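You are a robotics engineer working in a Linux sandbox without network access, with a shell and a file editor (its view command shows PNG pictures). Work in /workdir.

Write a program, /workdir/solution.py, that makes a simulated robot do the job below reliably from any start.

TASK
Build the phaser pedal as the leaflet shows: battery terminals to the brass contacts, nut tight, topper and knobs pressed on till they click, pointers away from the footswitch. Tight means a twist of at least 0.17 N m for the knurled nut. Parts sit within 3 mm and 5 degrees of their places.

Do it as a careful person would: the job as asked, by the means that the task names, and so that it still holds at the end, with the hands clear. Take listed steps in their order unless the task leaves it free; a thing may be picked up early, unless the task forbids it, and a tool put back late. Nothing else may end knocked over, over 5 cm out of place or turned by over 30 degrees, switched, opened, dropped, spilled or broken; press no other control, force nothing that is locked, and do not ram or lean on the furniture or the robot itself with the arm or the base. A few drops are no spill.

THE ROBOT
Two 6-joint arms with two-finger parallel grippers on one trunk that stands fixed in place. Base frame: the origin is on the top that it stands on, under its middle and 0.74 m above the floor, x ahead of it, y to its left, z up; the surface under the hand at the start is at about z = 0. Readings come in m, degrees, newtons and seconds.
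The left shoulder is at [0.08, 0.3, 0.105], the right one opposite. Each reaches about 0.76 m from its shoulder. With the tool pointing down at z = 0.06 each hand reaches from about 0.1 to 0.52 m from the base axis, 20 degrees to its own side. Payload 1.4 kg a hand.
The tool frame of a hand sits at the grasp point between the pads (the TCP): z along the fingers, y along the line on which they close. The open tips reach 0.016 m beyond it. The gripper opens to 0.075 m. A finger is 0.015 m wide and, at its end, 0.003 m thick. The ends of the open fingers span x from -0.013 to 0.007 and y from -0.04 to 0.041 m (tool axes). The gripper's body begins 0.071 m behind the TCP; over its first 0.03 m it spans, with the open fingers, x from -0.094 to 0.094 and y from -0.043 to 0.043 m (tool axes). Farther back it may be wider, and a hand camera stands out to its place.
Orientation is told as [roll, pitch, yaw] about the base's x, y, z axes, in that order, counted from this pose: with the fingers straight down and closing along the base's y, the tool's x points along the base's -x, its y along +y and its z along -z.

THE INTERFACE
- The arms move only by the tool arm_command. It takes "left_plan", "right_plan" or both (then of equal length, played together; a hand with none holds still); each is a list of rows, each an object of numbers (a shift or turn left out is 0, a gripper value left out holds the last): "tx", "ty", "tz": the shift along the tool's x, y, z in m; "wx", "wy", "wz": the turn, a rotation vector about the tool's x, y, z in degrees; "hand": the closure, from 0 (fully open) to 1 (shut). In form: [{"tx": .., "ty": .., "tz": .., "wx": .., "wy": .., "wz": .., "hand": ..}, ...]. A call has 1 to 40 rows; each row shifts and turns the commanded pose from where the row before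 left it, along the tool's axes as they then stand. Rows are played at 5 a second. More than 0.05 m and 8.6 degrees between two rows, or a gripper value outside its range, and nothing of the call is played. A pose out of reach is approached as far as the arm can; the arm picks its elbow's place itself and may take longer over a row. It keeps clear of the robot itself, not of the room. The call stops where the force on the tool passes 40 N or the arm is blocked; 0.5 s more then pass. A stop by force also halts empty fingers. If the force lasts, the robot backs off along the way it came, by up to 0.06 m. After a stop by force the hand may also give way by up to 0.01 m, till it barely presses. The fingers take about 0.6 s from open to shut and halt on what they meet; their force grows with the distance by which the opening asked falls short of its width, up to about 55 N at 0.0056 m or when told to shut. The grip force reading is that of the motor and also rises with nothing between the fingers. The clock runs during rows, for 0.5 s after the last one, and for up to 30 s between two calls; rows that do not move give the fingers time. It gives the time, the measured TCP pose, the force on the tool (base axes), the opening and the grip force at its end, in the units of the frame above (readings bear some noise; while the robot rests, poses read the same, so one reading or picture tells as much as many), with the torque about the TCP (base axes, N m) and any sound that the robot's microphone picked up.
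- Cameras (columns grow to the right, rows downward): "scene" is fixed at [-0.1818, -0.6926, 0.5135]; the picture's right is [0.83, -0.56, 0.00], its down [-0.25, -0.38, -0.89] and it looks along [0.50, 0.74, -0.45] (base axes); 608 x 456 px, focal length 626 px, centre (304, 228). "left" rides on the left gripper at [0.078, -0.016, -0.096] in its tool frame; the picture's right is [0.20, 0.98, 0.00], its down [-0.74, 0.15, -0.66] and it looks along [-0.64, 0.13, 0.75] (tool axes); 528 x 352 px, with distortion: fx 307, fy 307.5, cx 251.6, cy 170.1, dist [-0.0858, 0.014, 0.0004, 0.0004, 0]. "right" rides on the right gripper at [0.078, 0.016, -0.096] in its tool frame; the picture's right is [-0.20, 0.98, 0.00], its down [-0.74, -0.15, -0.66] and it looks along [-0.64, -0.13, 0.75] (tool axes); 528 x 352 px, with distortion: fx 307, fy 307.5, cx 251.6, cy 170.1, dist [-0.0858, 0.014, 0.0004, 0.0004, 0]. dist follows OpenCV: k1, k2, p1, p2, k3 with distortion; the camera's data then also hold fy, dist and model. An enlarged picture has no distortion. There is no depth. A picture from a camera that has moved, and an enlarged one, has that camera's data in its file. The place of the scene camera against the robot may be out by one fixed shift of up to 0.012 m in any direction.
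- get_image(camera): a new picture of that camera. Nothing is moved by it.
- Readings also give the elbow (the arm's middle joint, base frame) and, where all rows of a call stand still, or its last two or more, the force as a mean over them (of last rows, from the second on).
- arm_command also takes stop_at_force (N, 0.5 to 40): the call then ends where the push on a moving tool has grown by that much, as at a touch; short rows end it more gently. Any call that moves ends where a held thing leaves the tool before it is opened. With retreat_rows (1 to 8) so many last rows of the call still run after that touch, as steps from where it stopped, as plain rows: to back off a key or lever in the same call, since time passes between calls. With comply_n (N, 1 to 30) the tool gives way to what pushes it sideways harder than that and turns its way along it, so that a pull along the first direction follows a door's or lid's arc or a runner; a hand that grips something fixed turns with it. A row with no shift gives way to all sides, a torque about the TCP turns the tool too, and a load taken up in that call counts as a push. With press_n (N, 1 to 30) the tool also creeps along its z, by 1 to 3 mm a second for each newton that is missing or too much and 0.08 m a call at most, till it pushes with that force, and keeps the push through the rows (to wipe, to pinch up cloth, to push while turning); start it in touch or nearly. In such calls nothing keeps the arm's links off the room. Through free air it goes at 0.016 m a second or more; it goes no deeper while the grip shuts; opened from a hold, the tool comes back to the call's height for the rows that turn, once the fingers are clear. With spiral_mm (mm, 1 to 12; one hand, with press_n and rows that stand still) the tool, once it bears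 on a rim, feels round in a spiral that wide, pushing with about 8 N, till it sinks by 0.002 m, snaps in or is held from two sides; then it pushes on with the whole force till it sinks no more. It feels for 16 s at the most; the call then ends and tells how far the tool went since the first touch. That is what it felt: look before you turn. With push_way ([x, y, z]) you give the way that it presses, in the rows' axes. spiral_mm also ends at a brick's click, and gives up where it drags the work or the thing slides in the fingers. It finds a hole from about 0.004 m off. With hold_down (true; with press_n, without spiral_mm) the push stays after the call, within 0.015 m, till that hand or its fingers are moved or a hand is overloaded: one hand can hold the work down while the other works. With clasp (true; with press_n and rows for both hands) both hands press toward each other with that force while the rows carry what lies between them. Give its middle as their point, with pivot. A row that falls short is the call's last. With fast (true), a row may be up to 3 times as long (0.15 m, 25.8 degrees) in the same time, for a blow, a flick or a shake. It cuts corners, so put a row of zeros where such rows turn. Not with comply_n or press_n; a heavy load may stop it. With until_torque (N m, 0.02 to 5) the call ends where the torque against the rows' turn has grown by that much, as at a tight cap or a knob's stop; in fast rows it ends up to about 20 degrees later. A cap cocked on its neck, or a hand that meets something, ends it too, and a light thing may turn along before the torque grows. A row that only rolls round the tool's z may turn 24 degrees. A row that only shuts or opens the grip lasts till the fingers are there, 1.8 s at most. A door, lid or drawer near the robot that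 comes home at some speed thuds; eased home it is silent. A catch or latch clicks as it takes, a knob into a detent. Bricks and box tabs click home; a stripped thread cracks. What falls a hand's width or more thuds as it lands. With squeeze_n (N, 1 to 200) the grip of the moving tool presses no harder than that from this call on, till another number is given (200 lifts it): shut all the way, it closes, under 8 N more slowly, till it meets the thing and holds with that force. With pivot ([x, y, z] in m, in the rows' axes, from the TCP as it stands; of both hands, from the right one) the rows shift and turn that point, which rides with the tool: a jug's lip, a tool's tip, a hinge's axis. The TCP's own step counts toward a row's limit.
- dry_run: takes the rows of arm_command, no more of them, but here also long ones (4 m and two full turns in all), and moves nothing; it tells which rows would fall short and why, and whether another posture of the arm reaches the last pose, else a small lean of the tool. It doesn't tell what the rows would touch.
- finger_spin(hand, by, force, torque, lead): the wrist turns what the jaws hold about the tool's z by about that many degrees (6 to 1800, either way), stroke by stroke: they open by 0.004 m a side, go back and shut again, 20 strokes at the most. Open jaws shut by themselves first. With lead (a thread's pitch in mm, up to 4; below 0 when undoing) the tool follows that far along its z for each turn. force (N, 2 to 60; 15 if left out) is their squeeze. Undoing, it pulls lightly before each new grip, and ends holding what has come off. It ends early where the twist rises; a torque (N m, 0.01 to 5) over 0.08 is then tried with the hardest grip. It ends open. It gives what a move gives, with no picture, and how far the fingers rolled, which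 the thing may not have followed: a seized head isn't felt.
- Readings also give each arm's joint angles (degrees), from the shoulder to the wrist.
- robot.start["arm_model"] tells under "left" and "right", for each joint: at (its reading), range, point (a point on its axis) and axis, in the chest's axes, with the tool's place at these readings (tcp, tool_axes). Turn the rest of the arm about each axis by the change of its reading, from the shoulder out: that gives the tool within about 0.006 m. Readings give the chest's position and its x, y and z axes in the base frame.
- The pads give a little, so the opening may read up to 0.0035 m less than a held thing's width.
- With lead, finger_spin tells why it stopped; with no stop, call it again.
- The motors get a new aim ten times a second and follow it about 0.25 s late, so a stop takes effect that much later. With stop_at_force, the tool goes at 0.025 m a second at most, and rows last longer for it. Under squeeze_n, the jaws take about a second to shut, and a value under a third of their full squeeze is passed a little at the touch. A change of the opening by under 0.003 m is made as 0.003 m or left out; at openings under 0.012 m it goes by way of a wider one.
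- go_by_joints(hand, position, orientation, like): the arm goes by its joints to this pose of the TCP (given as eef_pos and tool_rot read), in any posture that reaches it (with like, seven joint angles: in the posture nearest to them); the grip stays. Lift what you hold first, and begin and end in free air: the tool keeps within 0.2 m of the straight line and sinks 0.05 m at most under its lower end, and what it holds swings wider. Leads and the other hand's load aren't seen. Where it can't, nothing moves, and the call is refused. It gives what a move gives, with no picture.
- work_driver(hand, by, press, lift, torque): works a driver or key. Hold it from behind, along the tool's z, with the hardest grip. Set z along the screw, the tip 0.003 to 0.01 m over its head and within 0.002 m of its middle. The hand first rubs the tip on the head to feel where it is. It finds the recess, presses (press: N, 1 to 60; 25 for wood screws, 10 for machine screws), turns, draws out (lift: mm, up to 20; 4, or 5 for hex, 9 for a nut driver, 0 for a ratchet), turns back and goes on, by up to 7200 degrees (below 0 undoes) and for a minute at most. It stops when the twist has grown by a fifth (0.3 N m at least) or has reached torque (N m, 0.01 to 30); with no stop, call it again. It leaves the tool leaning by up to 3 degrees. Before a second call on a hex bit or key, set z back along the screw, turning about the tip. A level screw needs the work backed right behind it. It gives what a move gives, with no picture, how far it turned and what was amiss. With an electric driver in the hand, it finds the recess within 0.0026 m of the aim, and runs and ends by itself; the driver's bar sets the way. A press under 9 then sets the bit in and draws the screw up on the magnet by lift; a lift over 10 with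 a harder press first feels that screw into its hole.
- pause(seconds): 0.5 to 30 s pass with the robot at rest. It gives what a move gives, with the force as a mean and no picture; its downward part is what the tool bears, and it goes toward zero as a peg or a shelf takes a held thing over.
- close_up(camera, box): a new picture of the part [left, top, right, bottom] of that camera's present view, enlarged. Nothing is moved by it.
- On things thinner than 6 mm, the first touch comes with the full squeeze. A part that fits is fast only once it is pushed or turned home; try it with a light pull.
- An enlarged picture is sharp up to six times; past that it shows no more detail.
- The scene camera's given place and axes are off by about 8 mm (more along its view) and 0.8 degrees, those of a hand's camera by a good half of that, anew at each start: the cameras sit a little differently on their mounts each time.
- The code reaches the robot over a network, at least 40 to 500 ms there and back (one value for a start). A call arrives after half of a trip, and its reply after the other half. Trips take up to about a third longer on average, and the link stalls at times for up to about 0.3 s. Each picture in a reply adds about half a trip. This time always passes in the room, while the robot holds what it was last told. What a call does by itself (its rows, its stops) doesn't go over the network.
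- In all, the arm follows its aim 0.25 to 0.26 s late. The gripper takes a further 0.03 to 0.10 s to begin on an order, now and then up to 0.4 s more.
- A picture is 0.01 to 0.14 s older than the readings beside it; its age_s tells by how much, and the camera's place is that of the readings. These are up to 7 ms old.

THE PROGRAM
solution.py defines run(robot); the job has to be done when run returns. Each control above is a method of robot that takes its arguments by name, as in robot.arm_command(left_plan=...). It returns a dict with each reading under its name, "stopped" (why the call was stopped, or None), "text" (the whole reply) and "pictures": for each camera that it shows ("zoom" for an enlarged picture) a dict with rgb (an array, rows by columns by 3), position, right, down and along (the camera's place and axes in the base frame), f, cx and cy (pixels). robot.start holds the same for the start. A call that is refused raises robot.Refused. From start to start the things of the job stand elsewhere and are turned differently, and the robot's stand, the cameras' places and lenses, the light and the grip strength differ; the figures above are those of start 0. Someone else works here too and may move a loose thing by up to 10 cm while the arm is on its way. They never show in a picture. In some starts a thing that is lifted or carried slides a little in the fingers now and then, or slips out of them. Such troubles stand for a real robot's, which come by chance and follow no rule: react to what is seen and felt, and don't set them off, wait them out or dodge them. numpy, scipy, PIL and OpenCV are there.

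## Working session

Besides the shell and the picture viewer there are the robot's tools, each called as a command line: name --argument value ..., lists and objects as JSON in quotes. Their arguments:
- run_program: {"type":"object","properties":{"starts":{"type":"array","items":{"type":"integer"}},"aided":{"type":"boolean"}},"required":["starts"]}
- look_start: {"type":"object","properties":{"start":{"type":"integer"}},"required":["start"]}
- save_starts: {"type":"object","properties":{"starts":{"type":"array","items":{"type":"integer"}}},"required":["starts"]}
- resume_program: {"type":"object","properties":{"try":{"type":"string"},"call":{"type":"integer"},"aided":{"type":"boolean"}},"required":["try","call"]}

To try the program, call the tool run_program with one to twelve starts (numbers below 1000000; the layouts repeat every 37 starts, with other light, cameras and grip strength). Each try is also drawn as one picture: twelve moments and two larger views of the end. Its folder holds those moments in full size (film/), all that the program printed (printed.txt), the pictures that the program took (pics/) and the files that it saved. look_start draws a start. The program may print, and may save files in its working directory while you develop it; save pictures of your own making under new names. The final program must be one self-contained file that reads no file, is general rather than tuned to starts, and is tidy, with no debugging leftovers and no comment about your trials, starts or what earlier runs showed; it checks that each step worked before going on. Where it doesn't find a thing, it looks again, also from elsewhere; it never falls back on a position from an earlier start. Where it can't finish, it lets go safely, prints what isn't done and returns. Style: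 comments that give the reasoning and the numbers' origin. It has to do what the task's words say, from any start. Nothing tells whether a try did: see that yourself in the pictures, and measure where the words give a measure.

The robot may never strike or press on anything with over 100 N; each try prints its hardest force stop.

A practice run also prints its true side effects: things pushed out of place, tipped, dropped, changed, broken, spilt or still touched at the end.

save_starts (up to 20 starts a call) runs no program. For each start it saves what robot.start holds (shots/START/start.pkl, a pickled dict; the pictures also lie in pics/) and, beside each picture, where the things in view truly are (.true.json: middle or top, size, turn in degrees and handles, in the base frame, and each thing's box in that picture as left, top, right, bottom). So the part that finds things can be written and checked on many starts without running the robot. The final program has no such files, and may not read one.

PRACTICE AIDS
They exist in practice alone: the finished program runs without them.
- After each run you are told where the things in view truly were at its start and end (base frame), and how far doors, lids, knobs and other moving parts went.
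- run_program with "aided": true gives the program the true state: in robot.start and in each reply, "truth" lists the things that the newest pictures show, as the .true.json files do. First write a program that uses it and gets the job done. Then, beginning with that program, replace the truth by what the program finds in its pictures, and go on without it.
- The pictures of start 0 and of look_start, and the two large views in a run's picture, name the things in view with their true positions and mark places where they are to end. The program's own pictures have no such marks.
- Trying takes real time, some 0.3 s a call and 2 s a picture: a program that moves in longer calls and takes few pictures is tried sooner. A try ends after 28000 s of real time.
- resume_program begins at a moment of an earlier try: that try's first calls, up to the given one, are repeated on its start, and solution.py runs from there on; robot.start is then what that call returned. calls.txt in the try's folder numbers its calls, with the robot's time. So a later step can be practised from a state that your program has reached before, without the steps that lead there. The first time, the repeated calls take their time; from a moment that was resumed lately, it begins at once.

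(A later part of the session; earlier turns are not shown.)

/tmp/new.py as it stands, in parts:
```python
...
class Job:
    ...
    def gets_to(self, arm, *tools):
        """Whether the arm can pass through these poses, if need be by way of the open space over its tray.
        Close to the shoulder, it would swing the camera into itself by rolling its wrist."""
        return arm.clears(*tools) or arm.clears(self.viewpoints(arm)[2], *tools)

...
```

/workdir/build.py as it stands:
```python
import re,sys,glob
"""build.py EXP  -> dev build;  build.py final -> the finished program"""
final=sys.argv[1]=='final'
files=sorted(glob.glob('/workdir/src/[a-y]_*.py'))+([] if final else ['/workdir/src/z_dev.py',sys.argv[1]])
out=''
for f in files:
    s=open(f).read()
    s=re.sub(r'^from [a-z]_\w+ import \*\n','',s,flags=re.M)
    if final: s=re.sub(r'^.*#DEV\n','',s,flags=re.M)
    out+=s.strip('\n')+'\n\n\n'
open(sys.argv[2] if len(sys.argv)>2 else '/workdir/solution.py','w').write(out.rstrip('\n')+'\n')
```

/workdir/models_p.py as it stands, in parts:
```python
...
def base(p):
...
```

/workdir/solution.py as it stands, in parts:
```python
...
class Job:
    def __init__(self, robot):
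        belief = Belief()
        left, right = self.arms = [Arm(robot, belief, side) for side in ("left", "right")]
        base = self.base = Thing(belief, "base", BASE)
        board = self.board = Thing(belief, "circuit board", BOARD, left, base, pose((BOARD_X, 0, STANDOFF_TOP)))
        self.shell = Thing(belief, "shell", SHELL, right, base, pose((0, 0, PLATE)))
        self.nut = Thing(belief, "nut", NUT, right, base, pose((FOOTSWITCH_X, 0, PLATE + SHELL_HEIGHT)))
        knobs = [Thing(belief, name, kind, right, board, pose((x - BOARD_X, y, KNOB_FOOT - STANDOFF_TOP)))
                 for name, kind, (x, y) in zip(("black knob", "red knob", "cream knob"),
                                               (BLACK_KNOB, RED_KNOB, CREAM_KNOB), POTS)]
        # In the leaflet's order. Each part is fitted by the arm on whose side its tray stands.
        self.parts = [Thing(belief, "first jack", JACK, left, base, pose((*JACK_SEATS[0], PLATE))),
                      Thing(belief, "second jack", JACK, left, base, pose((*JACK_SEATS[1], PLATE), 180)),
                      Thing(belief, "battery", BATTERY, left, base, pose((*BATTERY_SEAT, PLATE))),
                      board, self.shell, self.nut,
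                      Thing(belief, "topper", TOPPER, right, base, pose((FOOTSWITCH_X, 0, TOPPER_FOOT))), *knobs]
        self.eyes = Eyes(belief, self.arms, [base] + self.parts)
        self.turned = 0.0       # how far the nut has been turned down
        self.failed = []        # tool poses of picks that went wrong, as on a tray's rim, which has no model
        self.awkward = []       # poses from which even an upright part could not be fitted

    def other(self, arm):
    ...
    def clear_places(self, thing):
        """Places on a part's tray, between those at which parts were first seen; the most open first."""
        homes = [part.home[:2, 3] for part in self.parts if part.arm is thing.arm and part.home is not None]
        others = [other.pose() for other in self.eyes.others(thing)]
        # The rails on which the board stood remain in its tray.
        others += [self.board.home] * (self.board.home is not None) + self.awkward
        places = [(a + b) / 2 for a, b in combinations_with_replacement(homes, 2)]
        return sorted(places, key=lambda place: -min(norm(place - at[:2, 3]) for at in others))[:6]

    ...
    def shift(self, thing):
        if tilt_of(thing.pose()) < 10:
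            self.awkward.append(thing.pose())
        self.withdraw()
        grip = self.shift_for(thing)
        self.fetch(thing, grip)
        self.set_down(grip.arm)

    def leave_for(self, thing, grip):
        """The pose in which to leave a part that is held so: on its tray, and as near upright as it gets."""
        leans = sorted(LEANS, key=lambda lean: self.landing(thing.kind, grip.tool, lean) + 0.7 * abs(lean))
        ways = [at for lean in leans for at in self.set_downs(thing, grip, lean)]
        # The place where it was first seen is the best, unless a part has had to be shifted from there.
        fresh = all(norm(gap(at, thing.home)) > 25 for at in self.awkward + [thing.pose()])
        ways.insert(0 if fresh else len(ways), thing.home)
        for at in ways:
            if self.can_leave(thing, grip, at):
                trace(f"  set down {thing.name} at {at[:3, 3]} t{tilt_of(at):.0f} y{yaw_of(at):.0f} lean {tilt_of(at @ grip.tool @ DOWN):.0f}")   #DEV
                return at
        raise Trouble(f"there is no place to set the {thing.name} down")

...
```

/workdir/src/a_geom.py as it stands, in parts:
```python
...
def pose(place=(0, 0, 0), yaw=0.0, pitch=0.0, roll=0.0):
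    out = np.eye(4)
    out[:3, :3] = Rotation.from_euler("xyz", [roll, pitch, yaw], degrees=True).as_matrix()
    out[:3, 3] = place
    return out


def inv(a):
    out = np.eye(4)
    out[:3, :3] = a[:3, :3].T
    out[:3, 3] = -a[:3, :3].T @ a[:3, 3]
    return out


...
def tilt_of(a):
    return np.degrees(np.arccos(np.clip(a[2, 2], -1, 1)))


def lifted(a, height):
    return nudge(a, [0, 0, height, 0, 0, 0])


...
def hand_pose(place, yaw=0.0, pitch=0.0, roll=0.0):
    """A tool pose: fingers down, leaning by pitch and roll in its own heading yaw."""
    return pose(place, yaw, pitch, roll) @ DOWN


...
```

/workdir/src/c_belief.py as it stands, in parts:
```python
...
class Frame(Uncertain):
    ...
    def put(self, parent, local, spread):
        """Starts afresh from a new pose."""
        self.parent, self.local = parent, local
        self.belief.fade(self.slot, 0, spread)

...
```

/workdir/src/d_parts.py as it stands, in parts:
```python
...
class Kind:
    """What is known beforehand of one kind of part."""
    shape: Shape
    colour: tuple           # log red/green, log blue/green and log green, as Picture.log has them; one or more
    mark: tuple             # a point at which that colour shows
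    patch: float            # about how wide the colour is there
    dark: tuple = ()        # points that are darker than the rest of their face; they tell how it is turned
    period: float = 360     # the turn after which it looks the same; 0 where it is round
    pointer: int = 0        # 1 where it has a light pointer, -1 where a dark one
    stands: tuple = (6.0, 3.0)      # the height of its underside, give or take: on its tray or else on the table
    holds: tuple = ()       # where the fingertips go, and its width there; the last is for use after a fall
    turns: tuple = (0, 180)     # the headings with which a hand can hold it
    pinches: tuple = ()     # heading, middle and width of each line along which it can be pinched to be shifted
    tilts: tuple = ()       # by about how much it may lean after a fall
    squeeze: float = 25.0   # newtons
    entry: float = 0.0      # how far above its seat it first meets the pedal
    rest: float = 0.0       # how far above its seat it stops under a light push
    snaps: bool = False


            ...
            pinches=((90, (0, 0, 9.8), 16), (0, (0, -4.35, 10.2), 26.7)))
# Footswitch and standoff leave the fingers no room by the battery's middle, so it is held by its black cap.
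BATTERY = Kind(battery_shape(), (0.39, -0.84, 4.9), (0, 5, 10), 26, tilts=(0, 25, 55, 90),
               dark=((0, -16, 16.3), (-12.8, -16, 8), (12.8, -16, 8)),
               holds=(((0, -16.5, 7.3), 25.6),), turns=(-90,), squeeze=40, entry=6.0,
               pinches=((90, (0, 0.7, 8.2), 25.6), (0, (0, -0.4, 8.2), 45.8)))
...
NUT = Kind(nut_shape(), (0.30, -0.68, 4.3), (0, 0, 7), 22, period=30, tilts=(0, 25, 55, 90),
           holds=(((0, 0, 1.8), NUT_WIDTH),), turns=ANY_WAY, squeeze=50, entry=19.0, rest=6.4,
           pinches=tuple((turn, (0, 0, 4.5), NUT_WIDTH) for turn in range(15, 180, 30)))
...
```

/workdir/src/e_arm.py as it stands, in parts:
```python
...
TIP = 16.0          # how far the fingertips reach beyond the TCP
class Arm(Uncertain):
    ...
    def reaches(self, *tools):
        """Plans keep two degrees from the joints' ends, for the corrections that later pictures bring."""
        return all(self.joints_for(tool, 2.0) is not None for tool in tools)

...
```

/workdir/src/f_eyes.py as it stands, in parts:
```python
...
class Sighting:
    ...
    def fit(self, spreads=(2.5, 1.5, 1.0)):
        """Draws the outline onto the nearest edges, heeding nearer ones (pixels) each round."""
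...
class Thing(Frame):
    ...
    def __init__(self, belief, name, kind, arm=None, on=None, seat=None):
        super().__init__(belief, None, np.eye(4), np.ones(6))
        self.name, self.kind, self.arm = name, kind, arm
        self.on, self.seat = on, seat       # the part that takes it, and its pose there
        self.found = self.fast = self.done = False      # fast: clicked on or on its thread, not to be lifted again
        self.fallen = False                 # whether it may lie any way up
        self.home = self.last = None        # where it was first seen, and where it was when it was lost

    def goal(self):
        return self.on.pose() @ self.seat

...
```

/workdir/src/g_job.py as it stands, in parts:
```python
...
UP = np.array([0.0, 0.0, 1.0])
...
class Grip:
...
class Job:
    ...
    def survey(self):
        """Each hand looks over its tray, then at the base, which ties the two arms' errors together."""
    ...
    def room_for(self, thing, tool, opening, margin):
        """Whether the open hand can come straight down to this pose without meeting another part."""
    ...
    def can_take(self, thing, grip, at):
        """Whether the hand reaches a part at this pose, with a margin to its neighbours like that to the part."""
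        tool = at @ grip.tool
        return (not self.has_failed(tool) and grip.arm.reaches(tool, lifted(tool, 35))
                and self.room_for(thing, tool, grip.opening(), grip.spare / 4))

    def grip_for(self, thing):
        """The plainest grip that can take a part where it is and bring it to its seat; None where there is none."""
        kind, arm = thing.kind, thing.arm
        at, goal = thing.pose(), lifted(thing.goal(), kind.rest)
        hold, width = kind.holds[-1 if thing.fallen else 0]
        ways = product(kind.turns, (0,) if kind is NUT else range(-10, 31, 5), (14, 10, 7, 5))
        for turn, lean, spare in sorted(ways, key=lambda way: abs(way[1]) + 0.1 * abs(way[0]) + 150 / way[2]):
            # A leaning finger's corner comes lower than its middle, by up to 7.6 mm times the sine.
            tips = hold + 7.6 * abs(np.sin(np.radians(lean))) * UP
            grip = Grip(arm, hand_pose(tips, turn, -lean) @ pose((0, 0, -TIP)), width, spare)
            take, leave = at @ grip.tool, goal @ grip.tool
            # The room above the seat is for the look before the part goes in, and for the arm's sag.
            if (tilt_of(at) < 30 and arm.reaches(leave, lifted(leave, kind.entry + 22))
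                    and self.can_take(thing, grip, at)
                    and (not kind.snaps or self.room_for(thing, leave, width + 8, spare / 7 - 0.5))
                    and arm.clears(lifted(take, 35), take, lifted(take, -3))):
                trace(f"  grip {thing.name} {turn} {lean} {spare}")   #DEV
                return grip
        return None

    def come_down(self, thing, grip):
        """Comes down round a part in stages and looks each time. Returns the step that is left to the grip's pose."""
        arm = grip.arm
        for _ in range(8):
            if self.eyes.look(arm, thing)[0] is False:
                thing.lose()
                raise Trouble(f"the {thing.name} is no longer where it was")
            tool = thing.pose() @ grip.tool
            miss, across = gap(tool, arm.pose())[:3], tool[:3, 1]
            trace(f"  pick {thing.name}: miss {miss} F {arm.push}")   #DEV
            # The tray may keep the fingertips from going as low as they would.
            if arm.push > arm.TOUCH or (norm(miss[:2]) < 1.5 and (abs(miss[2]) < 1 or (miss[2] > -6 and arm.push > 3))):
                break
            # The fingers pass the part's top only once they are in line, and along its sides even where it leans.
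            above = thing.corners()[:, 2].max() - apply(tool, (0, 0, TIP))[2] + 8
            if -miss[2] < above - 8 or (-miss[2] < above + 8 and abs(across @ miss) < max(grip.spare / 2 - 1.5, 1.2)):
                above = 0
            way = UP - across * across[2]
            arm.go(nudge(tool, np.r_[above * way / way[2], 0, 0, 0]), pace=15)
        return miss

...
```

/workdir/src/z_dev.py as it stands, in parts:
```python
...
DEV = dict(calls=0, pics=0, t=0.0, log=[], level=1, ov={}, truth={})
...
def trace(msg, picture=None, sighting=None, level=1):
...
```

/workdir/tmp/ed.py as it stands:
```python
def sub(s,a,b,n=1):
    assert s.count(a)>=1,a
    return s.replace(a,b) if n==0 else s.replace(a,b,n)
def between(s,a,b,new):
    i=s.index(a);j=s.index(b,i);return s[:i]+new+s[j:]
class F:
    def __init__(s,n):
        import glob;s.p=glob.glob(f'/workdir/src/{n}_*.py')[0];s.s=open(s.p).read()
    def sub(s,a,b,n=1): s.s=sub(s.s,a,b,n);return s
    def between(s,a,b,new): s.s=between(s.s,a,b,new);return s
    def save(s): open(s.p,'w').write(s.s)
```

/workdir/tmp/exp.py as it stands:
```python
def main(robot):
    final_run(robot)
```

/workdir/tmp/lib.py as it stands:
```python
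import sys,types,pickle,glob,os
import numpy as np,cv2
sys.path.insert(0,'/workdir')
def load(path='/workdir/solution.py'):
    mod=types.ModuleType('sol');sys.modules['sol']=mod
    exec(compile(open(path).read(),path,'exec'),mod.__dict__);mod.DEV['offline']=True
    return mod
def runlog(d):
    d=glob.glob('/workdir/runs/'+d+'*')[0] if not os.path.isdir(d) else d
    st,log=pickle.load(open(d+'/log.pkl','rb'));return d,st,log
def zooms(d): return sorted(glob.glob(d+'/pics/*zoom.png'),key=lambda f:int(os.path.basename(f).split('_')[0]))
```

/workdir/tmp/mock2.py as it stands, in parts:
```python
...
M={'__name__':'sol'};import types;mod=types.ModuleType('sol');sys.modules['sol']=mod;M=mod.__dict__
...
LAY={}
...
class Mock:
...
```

```bash
cd /workdir/tmp; cat > e1.py <<'E'
from ed import *
g=F('g')
g.sub('''        self.awkward = []       # poses from which even an upright part could not be fitted
''','')
g.sub("+ self.awkward\n","+ thing.awkward\n").sub("self.awkward.append","thing.awkward.append").sub("in self.awkward +","in thing.awkward +")
g.between('''        hold, width = kind.holds[-1 if thing.fallen else 0]
''','''    def come_down''','''        hold, width = kind.holds[-1 if thing.fallen else 0]
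        ways = product(kind.turns, (0,) if kind is NUT else range(-10, 31, 5), (14, 10, 7, 5))
        for turn, lean, spare in sorted(ways, key=lambda way: abs(way[1]) + 0.1 * abs(way[0]) + 150 / way[2]):
            # A leaning finger's corner comes lower than its middle, by up to 7.6 mm times the sine.
            tips = hold + 7.6 * abs(np.sin(np.radians(lean))) * UP + np.clip(lean, 0, 10) * np.array(kind.dodge)
            grip = Grip(arm, hand_pose(tips, turn, -lean) @ pose((0, 0, -TIP)), width, spare)
            take, leave = at @ grip.tool, goal @ grip.tool
            # Between the knobs the fingers need room to open. Where shifting a part has not helped, they may brush.
            opening, margin = (width + 8, spare / 7 - 0.5) if kind.snaps else (width, 0)
            # The reach above the seat is for the look before the part goes in, and for the arm's sag.
            if (tilt_of(at) < 30 and arm.reaches(leave, lifted(leave, kind.entry + 22))
                    and self.can_take(thing, grip, at)
                    and self.room_for(thing, leave, opening, margin - min(len(thing.awkward), 3))
                    and self.gets_to(arm, lifted(take, 35), take, lifted(take, -3))):
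                trace(f"  grip {thing.name} {turn} {lean} {spare}")   #DEV
                return grip
        return None

''')
g.save()
F('f').sub('''and where it was when it was lost
''','''and where it was when it was lost
        self.awkward = []                   # the poses from which it could not be fitted, though it stood upright
''').save()
d=F('d')
d.sub('''    turns: tuple = (0, 180)     # the headings with which a hand can hold it
''','''    dodge: tuple = (0, 0, 0)    # how far the fingertips move from there for each degree by which the hand leans
    turns: tuple = (0, 180)     # the headings with which a hand can hold it
''')
d.sub('''so it is held by its black cap.
''','''so it is held by its black cap.
# A hand that leans would come down on the footswitch's plunger, unless it holds on still nearer the end.
''')
d.sub("holds=(((0, -16.5, 7.3), 25.6),), turns","holds=(((0, -16.5, 7.3), 25.6),), dodge=(0, -0.5, 0.2), turns")
d.save()
E
python3 e1.py; cd ..; python3 build.py tmp/exp.py; time python3 tmp/mock2.py 0 2 7 8 10 17 2>&1 | cut -c1-250; cat tmp/mock3.py | head -60
```

```text
2 464 162 first -90/0/14 | secon 90/0/14 | batte -90/0/14 | circu 0/0/14 | shell 0/0/14 | nut 0/0/14 | toppe 0/0/14 | black 0/0/14 | red k 0/0/14 | cream 0/0/14
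7 464 162 first -90/-5/14 | secon 90/0/14 | batte -90/-5/14 | circu 0/0/14 | shell 0/0/14 | nut 0/0/14 | toppe 0/0/14 | black 0/0/14 | red k 0/0/14 | cream 0/0/14
8 466 162 first -90/0/14 | secon 90/0/14 | batte -90/0/14 | circu 0/-5/14 | shell 0/0/14 | nut 0/0/14 | toppe 0/0/14 | black 0/0/14 | red k 0/0/14 | cream 0/0/14
10 468 162 first -90/-5/14 | secon 90/0/14 | batte -90/0/14 | circu 0/-5/14 | shell 0/0/14 | nut 0/0/14 | toppe 0/0/14 | black 0/0/14 | red k 0/0/14 | cream 0/0/14
17 468 162 first -90/0/14 | secon 90/0/14 | batte -90/0/14 | circu 0/-5/14 | shell 0/0/14 | nut 0/0/14 | toppe 0/0/14 | black 0/0/14 | red k 0/0/14 | cream 0/0/14
import sys,time
src=open('/workdir/tmp/mock2.py').read();exec(src[:src.index('for k in map(int')])
rng=np.random.default_rng(int(sys.argv[1]));M['DEV']['level']=0
RESTS={'battery':[(0,0),(90,90),(90,270),(180,0),(90,0)],'circuit board':[(0,0),(102,90),(102,270),(120,0),(180,0)],'first jack':[(0,0),(90,0),(90,90)],'red knob':[(90,0),(180,0)],'topper':[(90,0),(180,0)],'nut':[(90,0)],'shell':[(0,0)]}
import collections;res=collections.defaultdict(list)
for it in range(int(sys.argv[2])):
    k=rng.choice([0,2,4,5,6,7,8,9,10,12,14,15,17,19])
    m=Mock(k);job=m.job=M['Job'](M['Recorder'](m));L=list(LAY[k])
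    for t in job.eyes.things:
        n=t.name.split()[-1];c=[x for x in L if x[0]==n];L.remove(c[0]);t.put(None,pose((c[0][1][0]*1000,c[0][1][1]*1000,t.kind.stands[0]),c[0][2]+(0 if n in('nut','topper') else 90)),np.ones(6));t.found=True;t.home=t.pose()
    name=rng.choice(sys.argv[3].split(','));name=[n for n in RESTS if name in n][0];th=[t for t in job.parts if t.name==name][0]
    for p in job.parts[:job.parts.index(th)]: p.put(p.on,p.seat,np.ones(6));p.done=True
    tilt,spin=RESTS[name][rng.integers(len(RESTS[name]))];pts=np.vstack(th.kind.shape.solids);mid=th.kind.shape.corners().mean(0)
    for _ in range(99):
        at=pose((*(th.home[:2,3]+rng.normal(0,20,2)),0),rng.uniform(0,360),tilt)@pose(yaw=spin)@pose(-mid);at=M['lifted'](at,6-M['apply'](at,pts)[:,2].min());w=M['apply'](at,pts)
        if all(not o.kind.shape.hides(M['apply'](M['inv'](o.pose()),w.mean(0)+[0,0,5000]),M['apply'](M['inv'](o.pose()),np.c_[w[:,:2],w[:,2]*0+7]),3).any() for o in job.eyes.things if o is not th): break
    t0=time.time();steps=[]
    for n in range(5):
        th.put(None,at,np.ones(6));th.found=True
        if job.grip_for(th): steps.append('ok');break
        try: g=job.shift_for(th);leave=job.leave_for(th,g)
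        except M['Trouble']: steps.append(f'FAIL@{at[:2,3].round()}');break
        t=M['tilt_of'](leave);steps.append(f'{g.arm.side[0]}{t:.0f}')
        new=0 if t<62 else (102 if 'board' in name else 90)
        ax=np.cross([0,0,1],leave[:3,2]);at=M['nudge'](leave,np.r_[0,0,0,ax/(np.linalg.norm(ax)+1e-9)*(new-t)]);at=M['lifted'](at,6-M['apply'](at,pts)[:,2].min())
    res[name,tilt,spin%180].append('>'.join(steps)+(f'({time.time()-t0:.0f}s)' if time.time()-t0>8 else ''))
for k in sorted(res): print(k,dict(collections.Counter(res[k])))
real	0m12.535s
user	0m19.762s
sys	0m0.072s
```

```bash
cd /workdir; cat > tmp/mock4.py <<'E'
"""mock4.py SEED N SHOVE: whole job in the kinematic mock with the base anywhere in its range and shoved"""
import sys,time
src=open('/workdir/tmp/mock2.py').read();exec(src[:src.index('for k in map(int')])
rng=np.random.default_rng(int(sys.argv[1]));M['DEV']['level']=0
for it in range(int(sys.argv[2])):
    k=rng.choice([0,2,4,5,6,7,8,9,10,12,14,15,17,19])
    m=Mock(k);job=m.job=M['Job'](M['Recorder'](m));L=list(LAY[k])
    for t in job.eyes.things:
        n=t.name.split()[-1];c=[x for x in L if x[0]==n];L.remove(c[0]);t.put(None,pose((c[0][1][0]*1000,c[0][1][1]*1000,t.kind.stands[0]),c[0][2]+(0 if n in('nut','topper') else 90)),np.ones(6));t.found=True;t.home=t.pose()
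    def look(arm,*th,**kw): return [True]*len(th)
    job.eyes.look=look;job.look_round=lambda *a:[True]
    job.survey()
    a=rng.uniform(0,6.3);r=float(sys.argv[3]);b=job.base
    b.put(None,M['nudge'](b.pose(),[r*np.cos(a),r*np.sin(a),0,0,0,rng.uniform(-10,10)]),np.ones(6))
    out=[]
    for p in job.parts:
        m.w=p.kind.holds[0][1];m.part=p
        try:
            for n in range(4):
                G=job.grip_for(p)
                if G: break
                p.awkward.append(p.pose());out.append('awk '+p.name)
            if G is None: out.append('NONE '+p.name);break
            job.fit(p)
        except M['Trouble'] as e: out.append(str(e));break
    print(k,b.pose()[:2,3].round(),round(M['yaw_of'](b.pose())),' | '.join(out),flush=True)
E
(python3 tmp/mock4.py 1 40 50 > /tmp/m1.txt 2>&1 &) ; OMP_NUM_THREADS=1 python3 tmp/mock4.py 2 40 90 > /tmp/m2.txt 2>&1; sleep 5; for f in /tmp/m1.txt /tmp/m2.txt; do wc -l $f; awk 'NF>5' $f | cut -c1-200; done
```

```text
40 /tmp/m1.txt
8 [332. -83.] -1 awk battery | awk battery
8 [332. -82.] 4 awk battery | awk battery
5 [249. -86.] 4 awk battery | awk battery
5 [276. -84.] 6 awk battery | awk battery
40 /tmp/m2.txt
6 [ 263. -137.] 4 awk battery | awk battery
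19 [345. -90.] 4 awk battery | awk battery | awk battery
4 [352. -93.] -1 awk battery | awk battery
7 [ 344. -134.] 22 awk battery | awk battery | awk circuit board | awk circuit board | awk circuit board | awk circuit board | NONE circuit board
8 [ 234. -103.] 4 awk first jack | awk battery | awk battery | awk battery | awk battery | NONE battery
12 [ 267. -127.] -4 awk second jack | awk second jack | awk second jack | awk second jack | NONE second jack
10 [380. -89.] -2 awk battery | awk battery
0 [ 265. -142.] -28 awk first jack | awk first jack | awk first jack | awk first jack | NONE first jack
```

```bash
cd /workdir/tmp; cat > room.py <<'E'
from lib import *
S=load()
class R: 
    start=pickle.load(open('/workdir/shots/5/start.pkl','rb'))
job=S.Job(R)
job.base.put(None,S.pose((260,-30,1.5)),np.ones(6));job.base.found=True;job.base.home=job.base.pose()
for p in job.parts[:2]: p.put(job.base,S.inv(job.base.pose())@p.goal(),np.ones(6));p.found=True
p=job.parts[2];k=p.kind;hold,width=k.holds[0]
def lv(lean,d):
    tips=hold+7.6*abs(np.sin(np.radians(lean)))*S.UP+min(lean,10)*np.array(d)
    return p.goal()@S.hand_pose(tips,-90,-lean)@S.pose((0,0,-S.TIP))
for d in ((0,-.5,.2),(0,-.6,.2),(0,-.55,.25)):
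    out=[]
    for lean in range(0,31,5):
        ms=[m for m in np.arange(-4,5.1,0.25) if job.room_for(p,lv(lean,d),width,m)]
        out.append('%d:%.2f'%(lean,max(ms) if ms else -9))
    print(d,' '.join(out))
job.base.put(None,S.pose((249,-86,1.5),4),np.ones(6))
print([ (l,p.arm.reaches(lv(l,d),S.lifted(lv(l,d),28))) for l in (0,5,10)])
E
python3 room.py; grep -A14 "^5" layouts.txt | grep -E "shell|tray"
```

```text
(0, -0.5, 0.2) 0:1.75 5:1.25 10:0.50 15:-1.25 20:-1.25 25:-1.25 30:-1.25
(0, -0.6, 0.2) 0:1.75 5:1.75 10:1.00 15:-1.25 20:-1.50 25:-1.25 30:-1.25
(0, -0.55, 0.25) 0:1.75 5:1.50 10:0.75 15:-1.00 20:-1.25 25:-1.25 30:-1.25
[(0, True), (5, True), (10, True)]
     pedal shell [0.291, -0.15, 0.027] [0.058, 0.144, 0.042] -87.0
```

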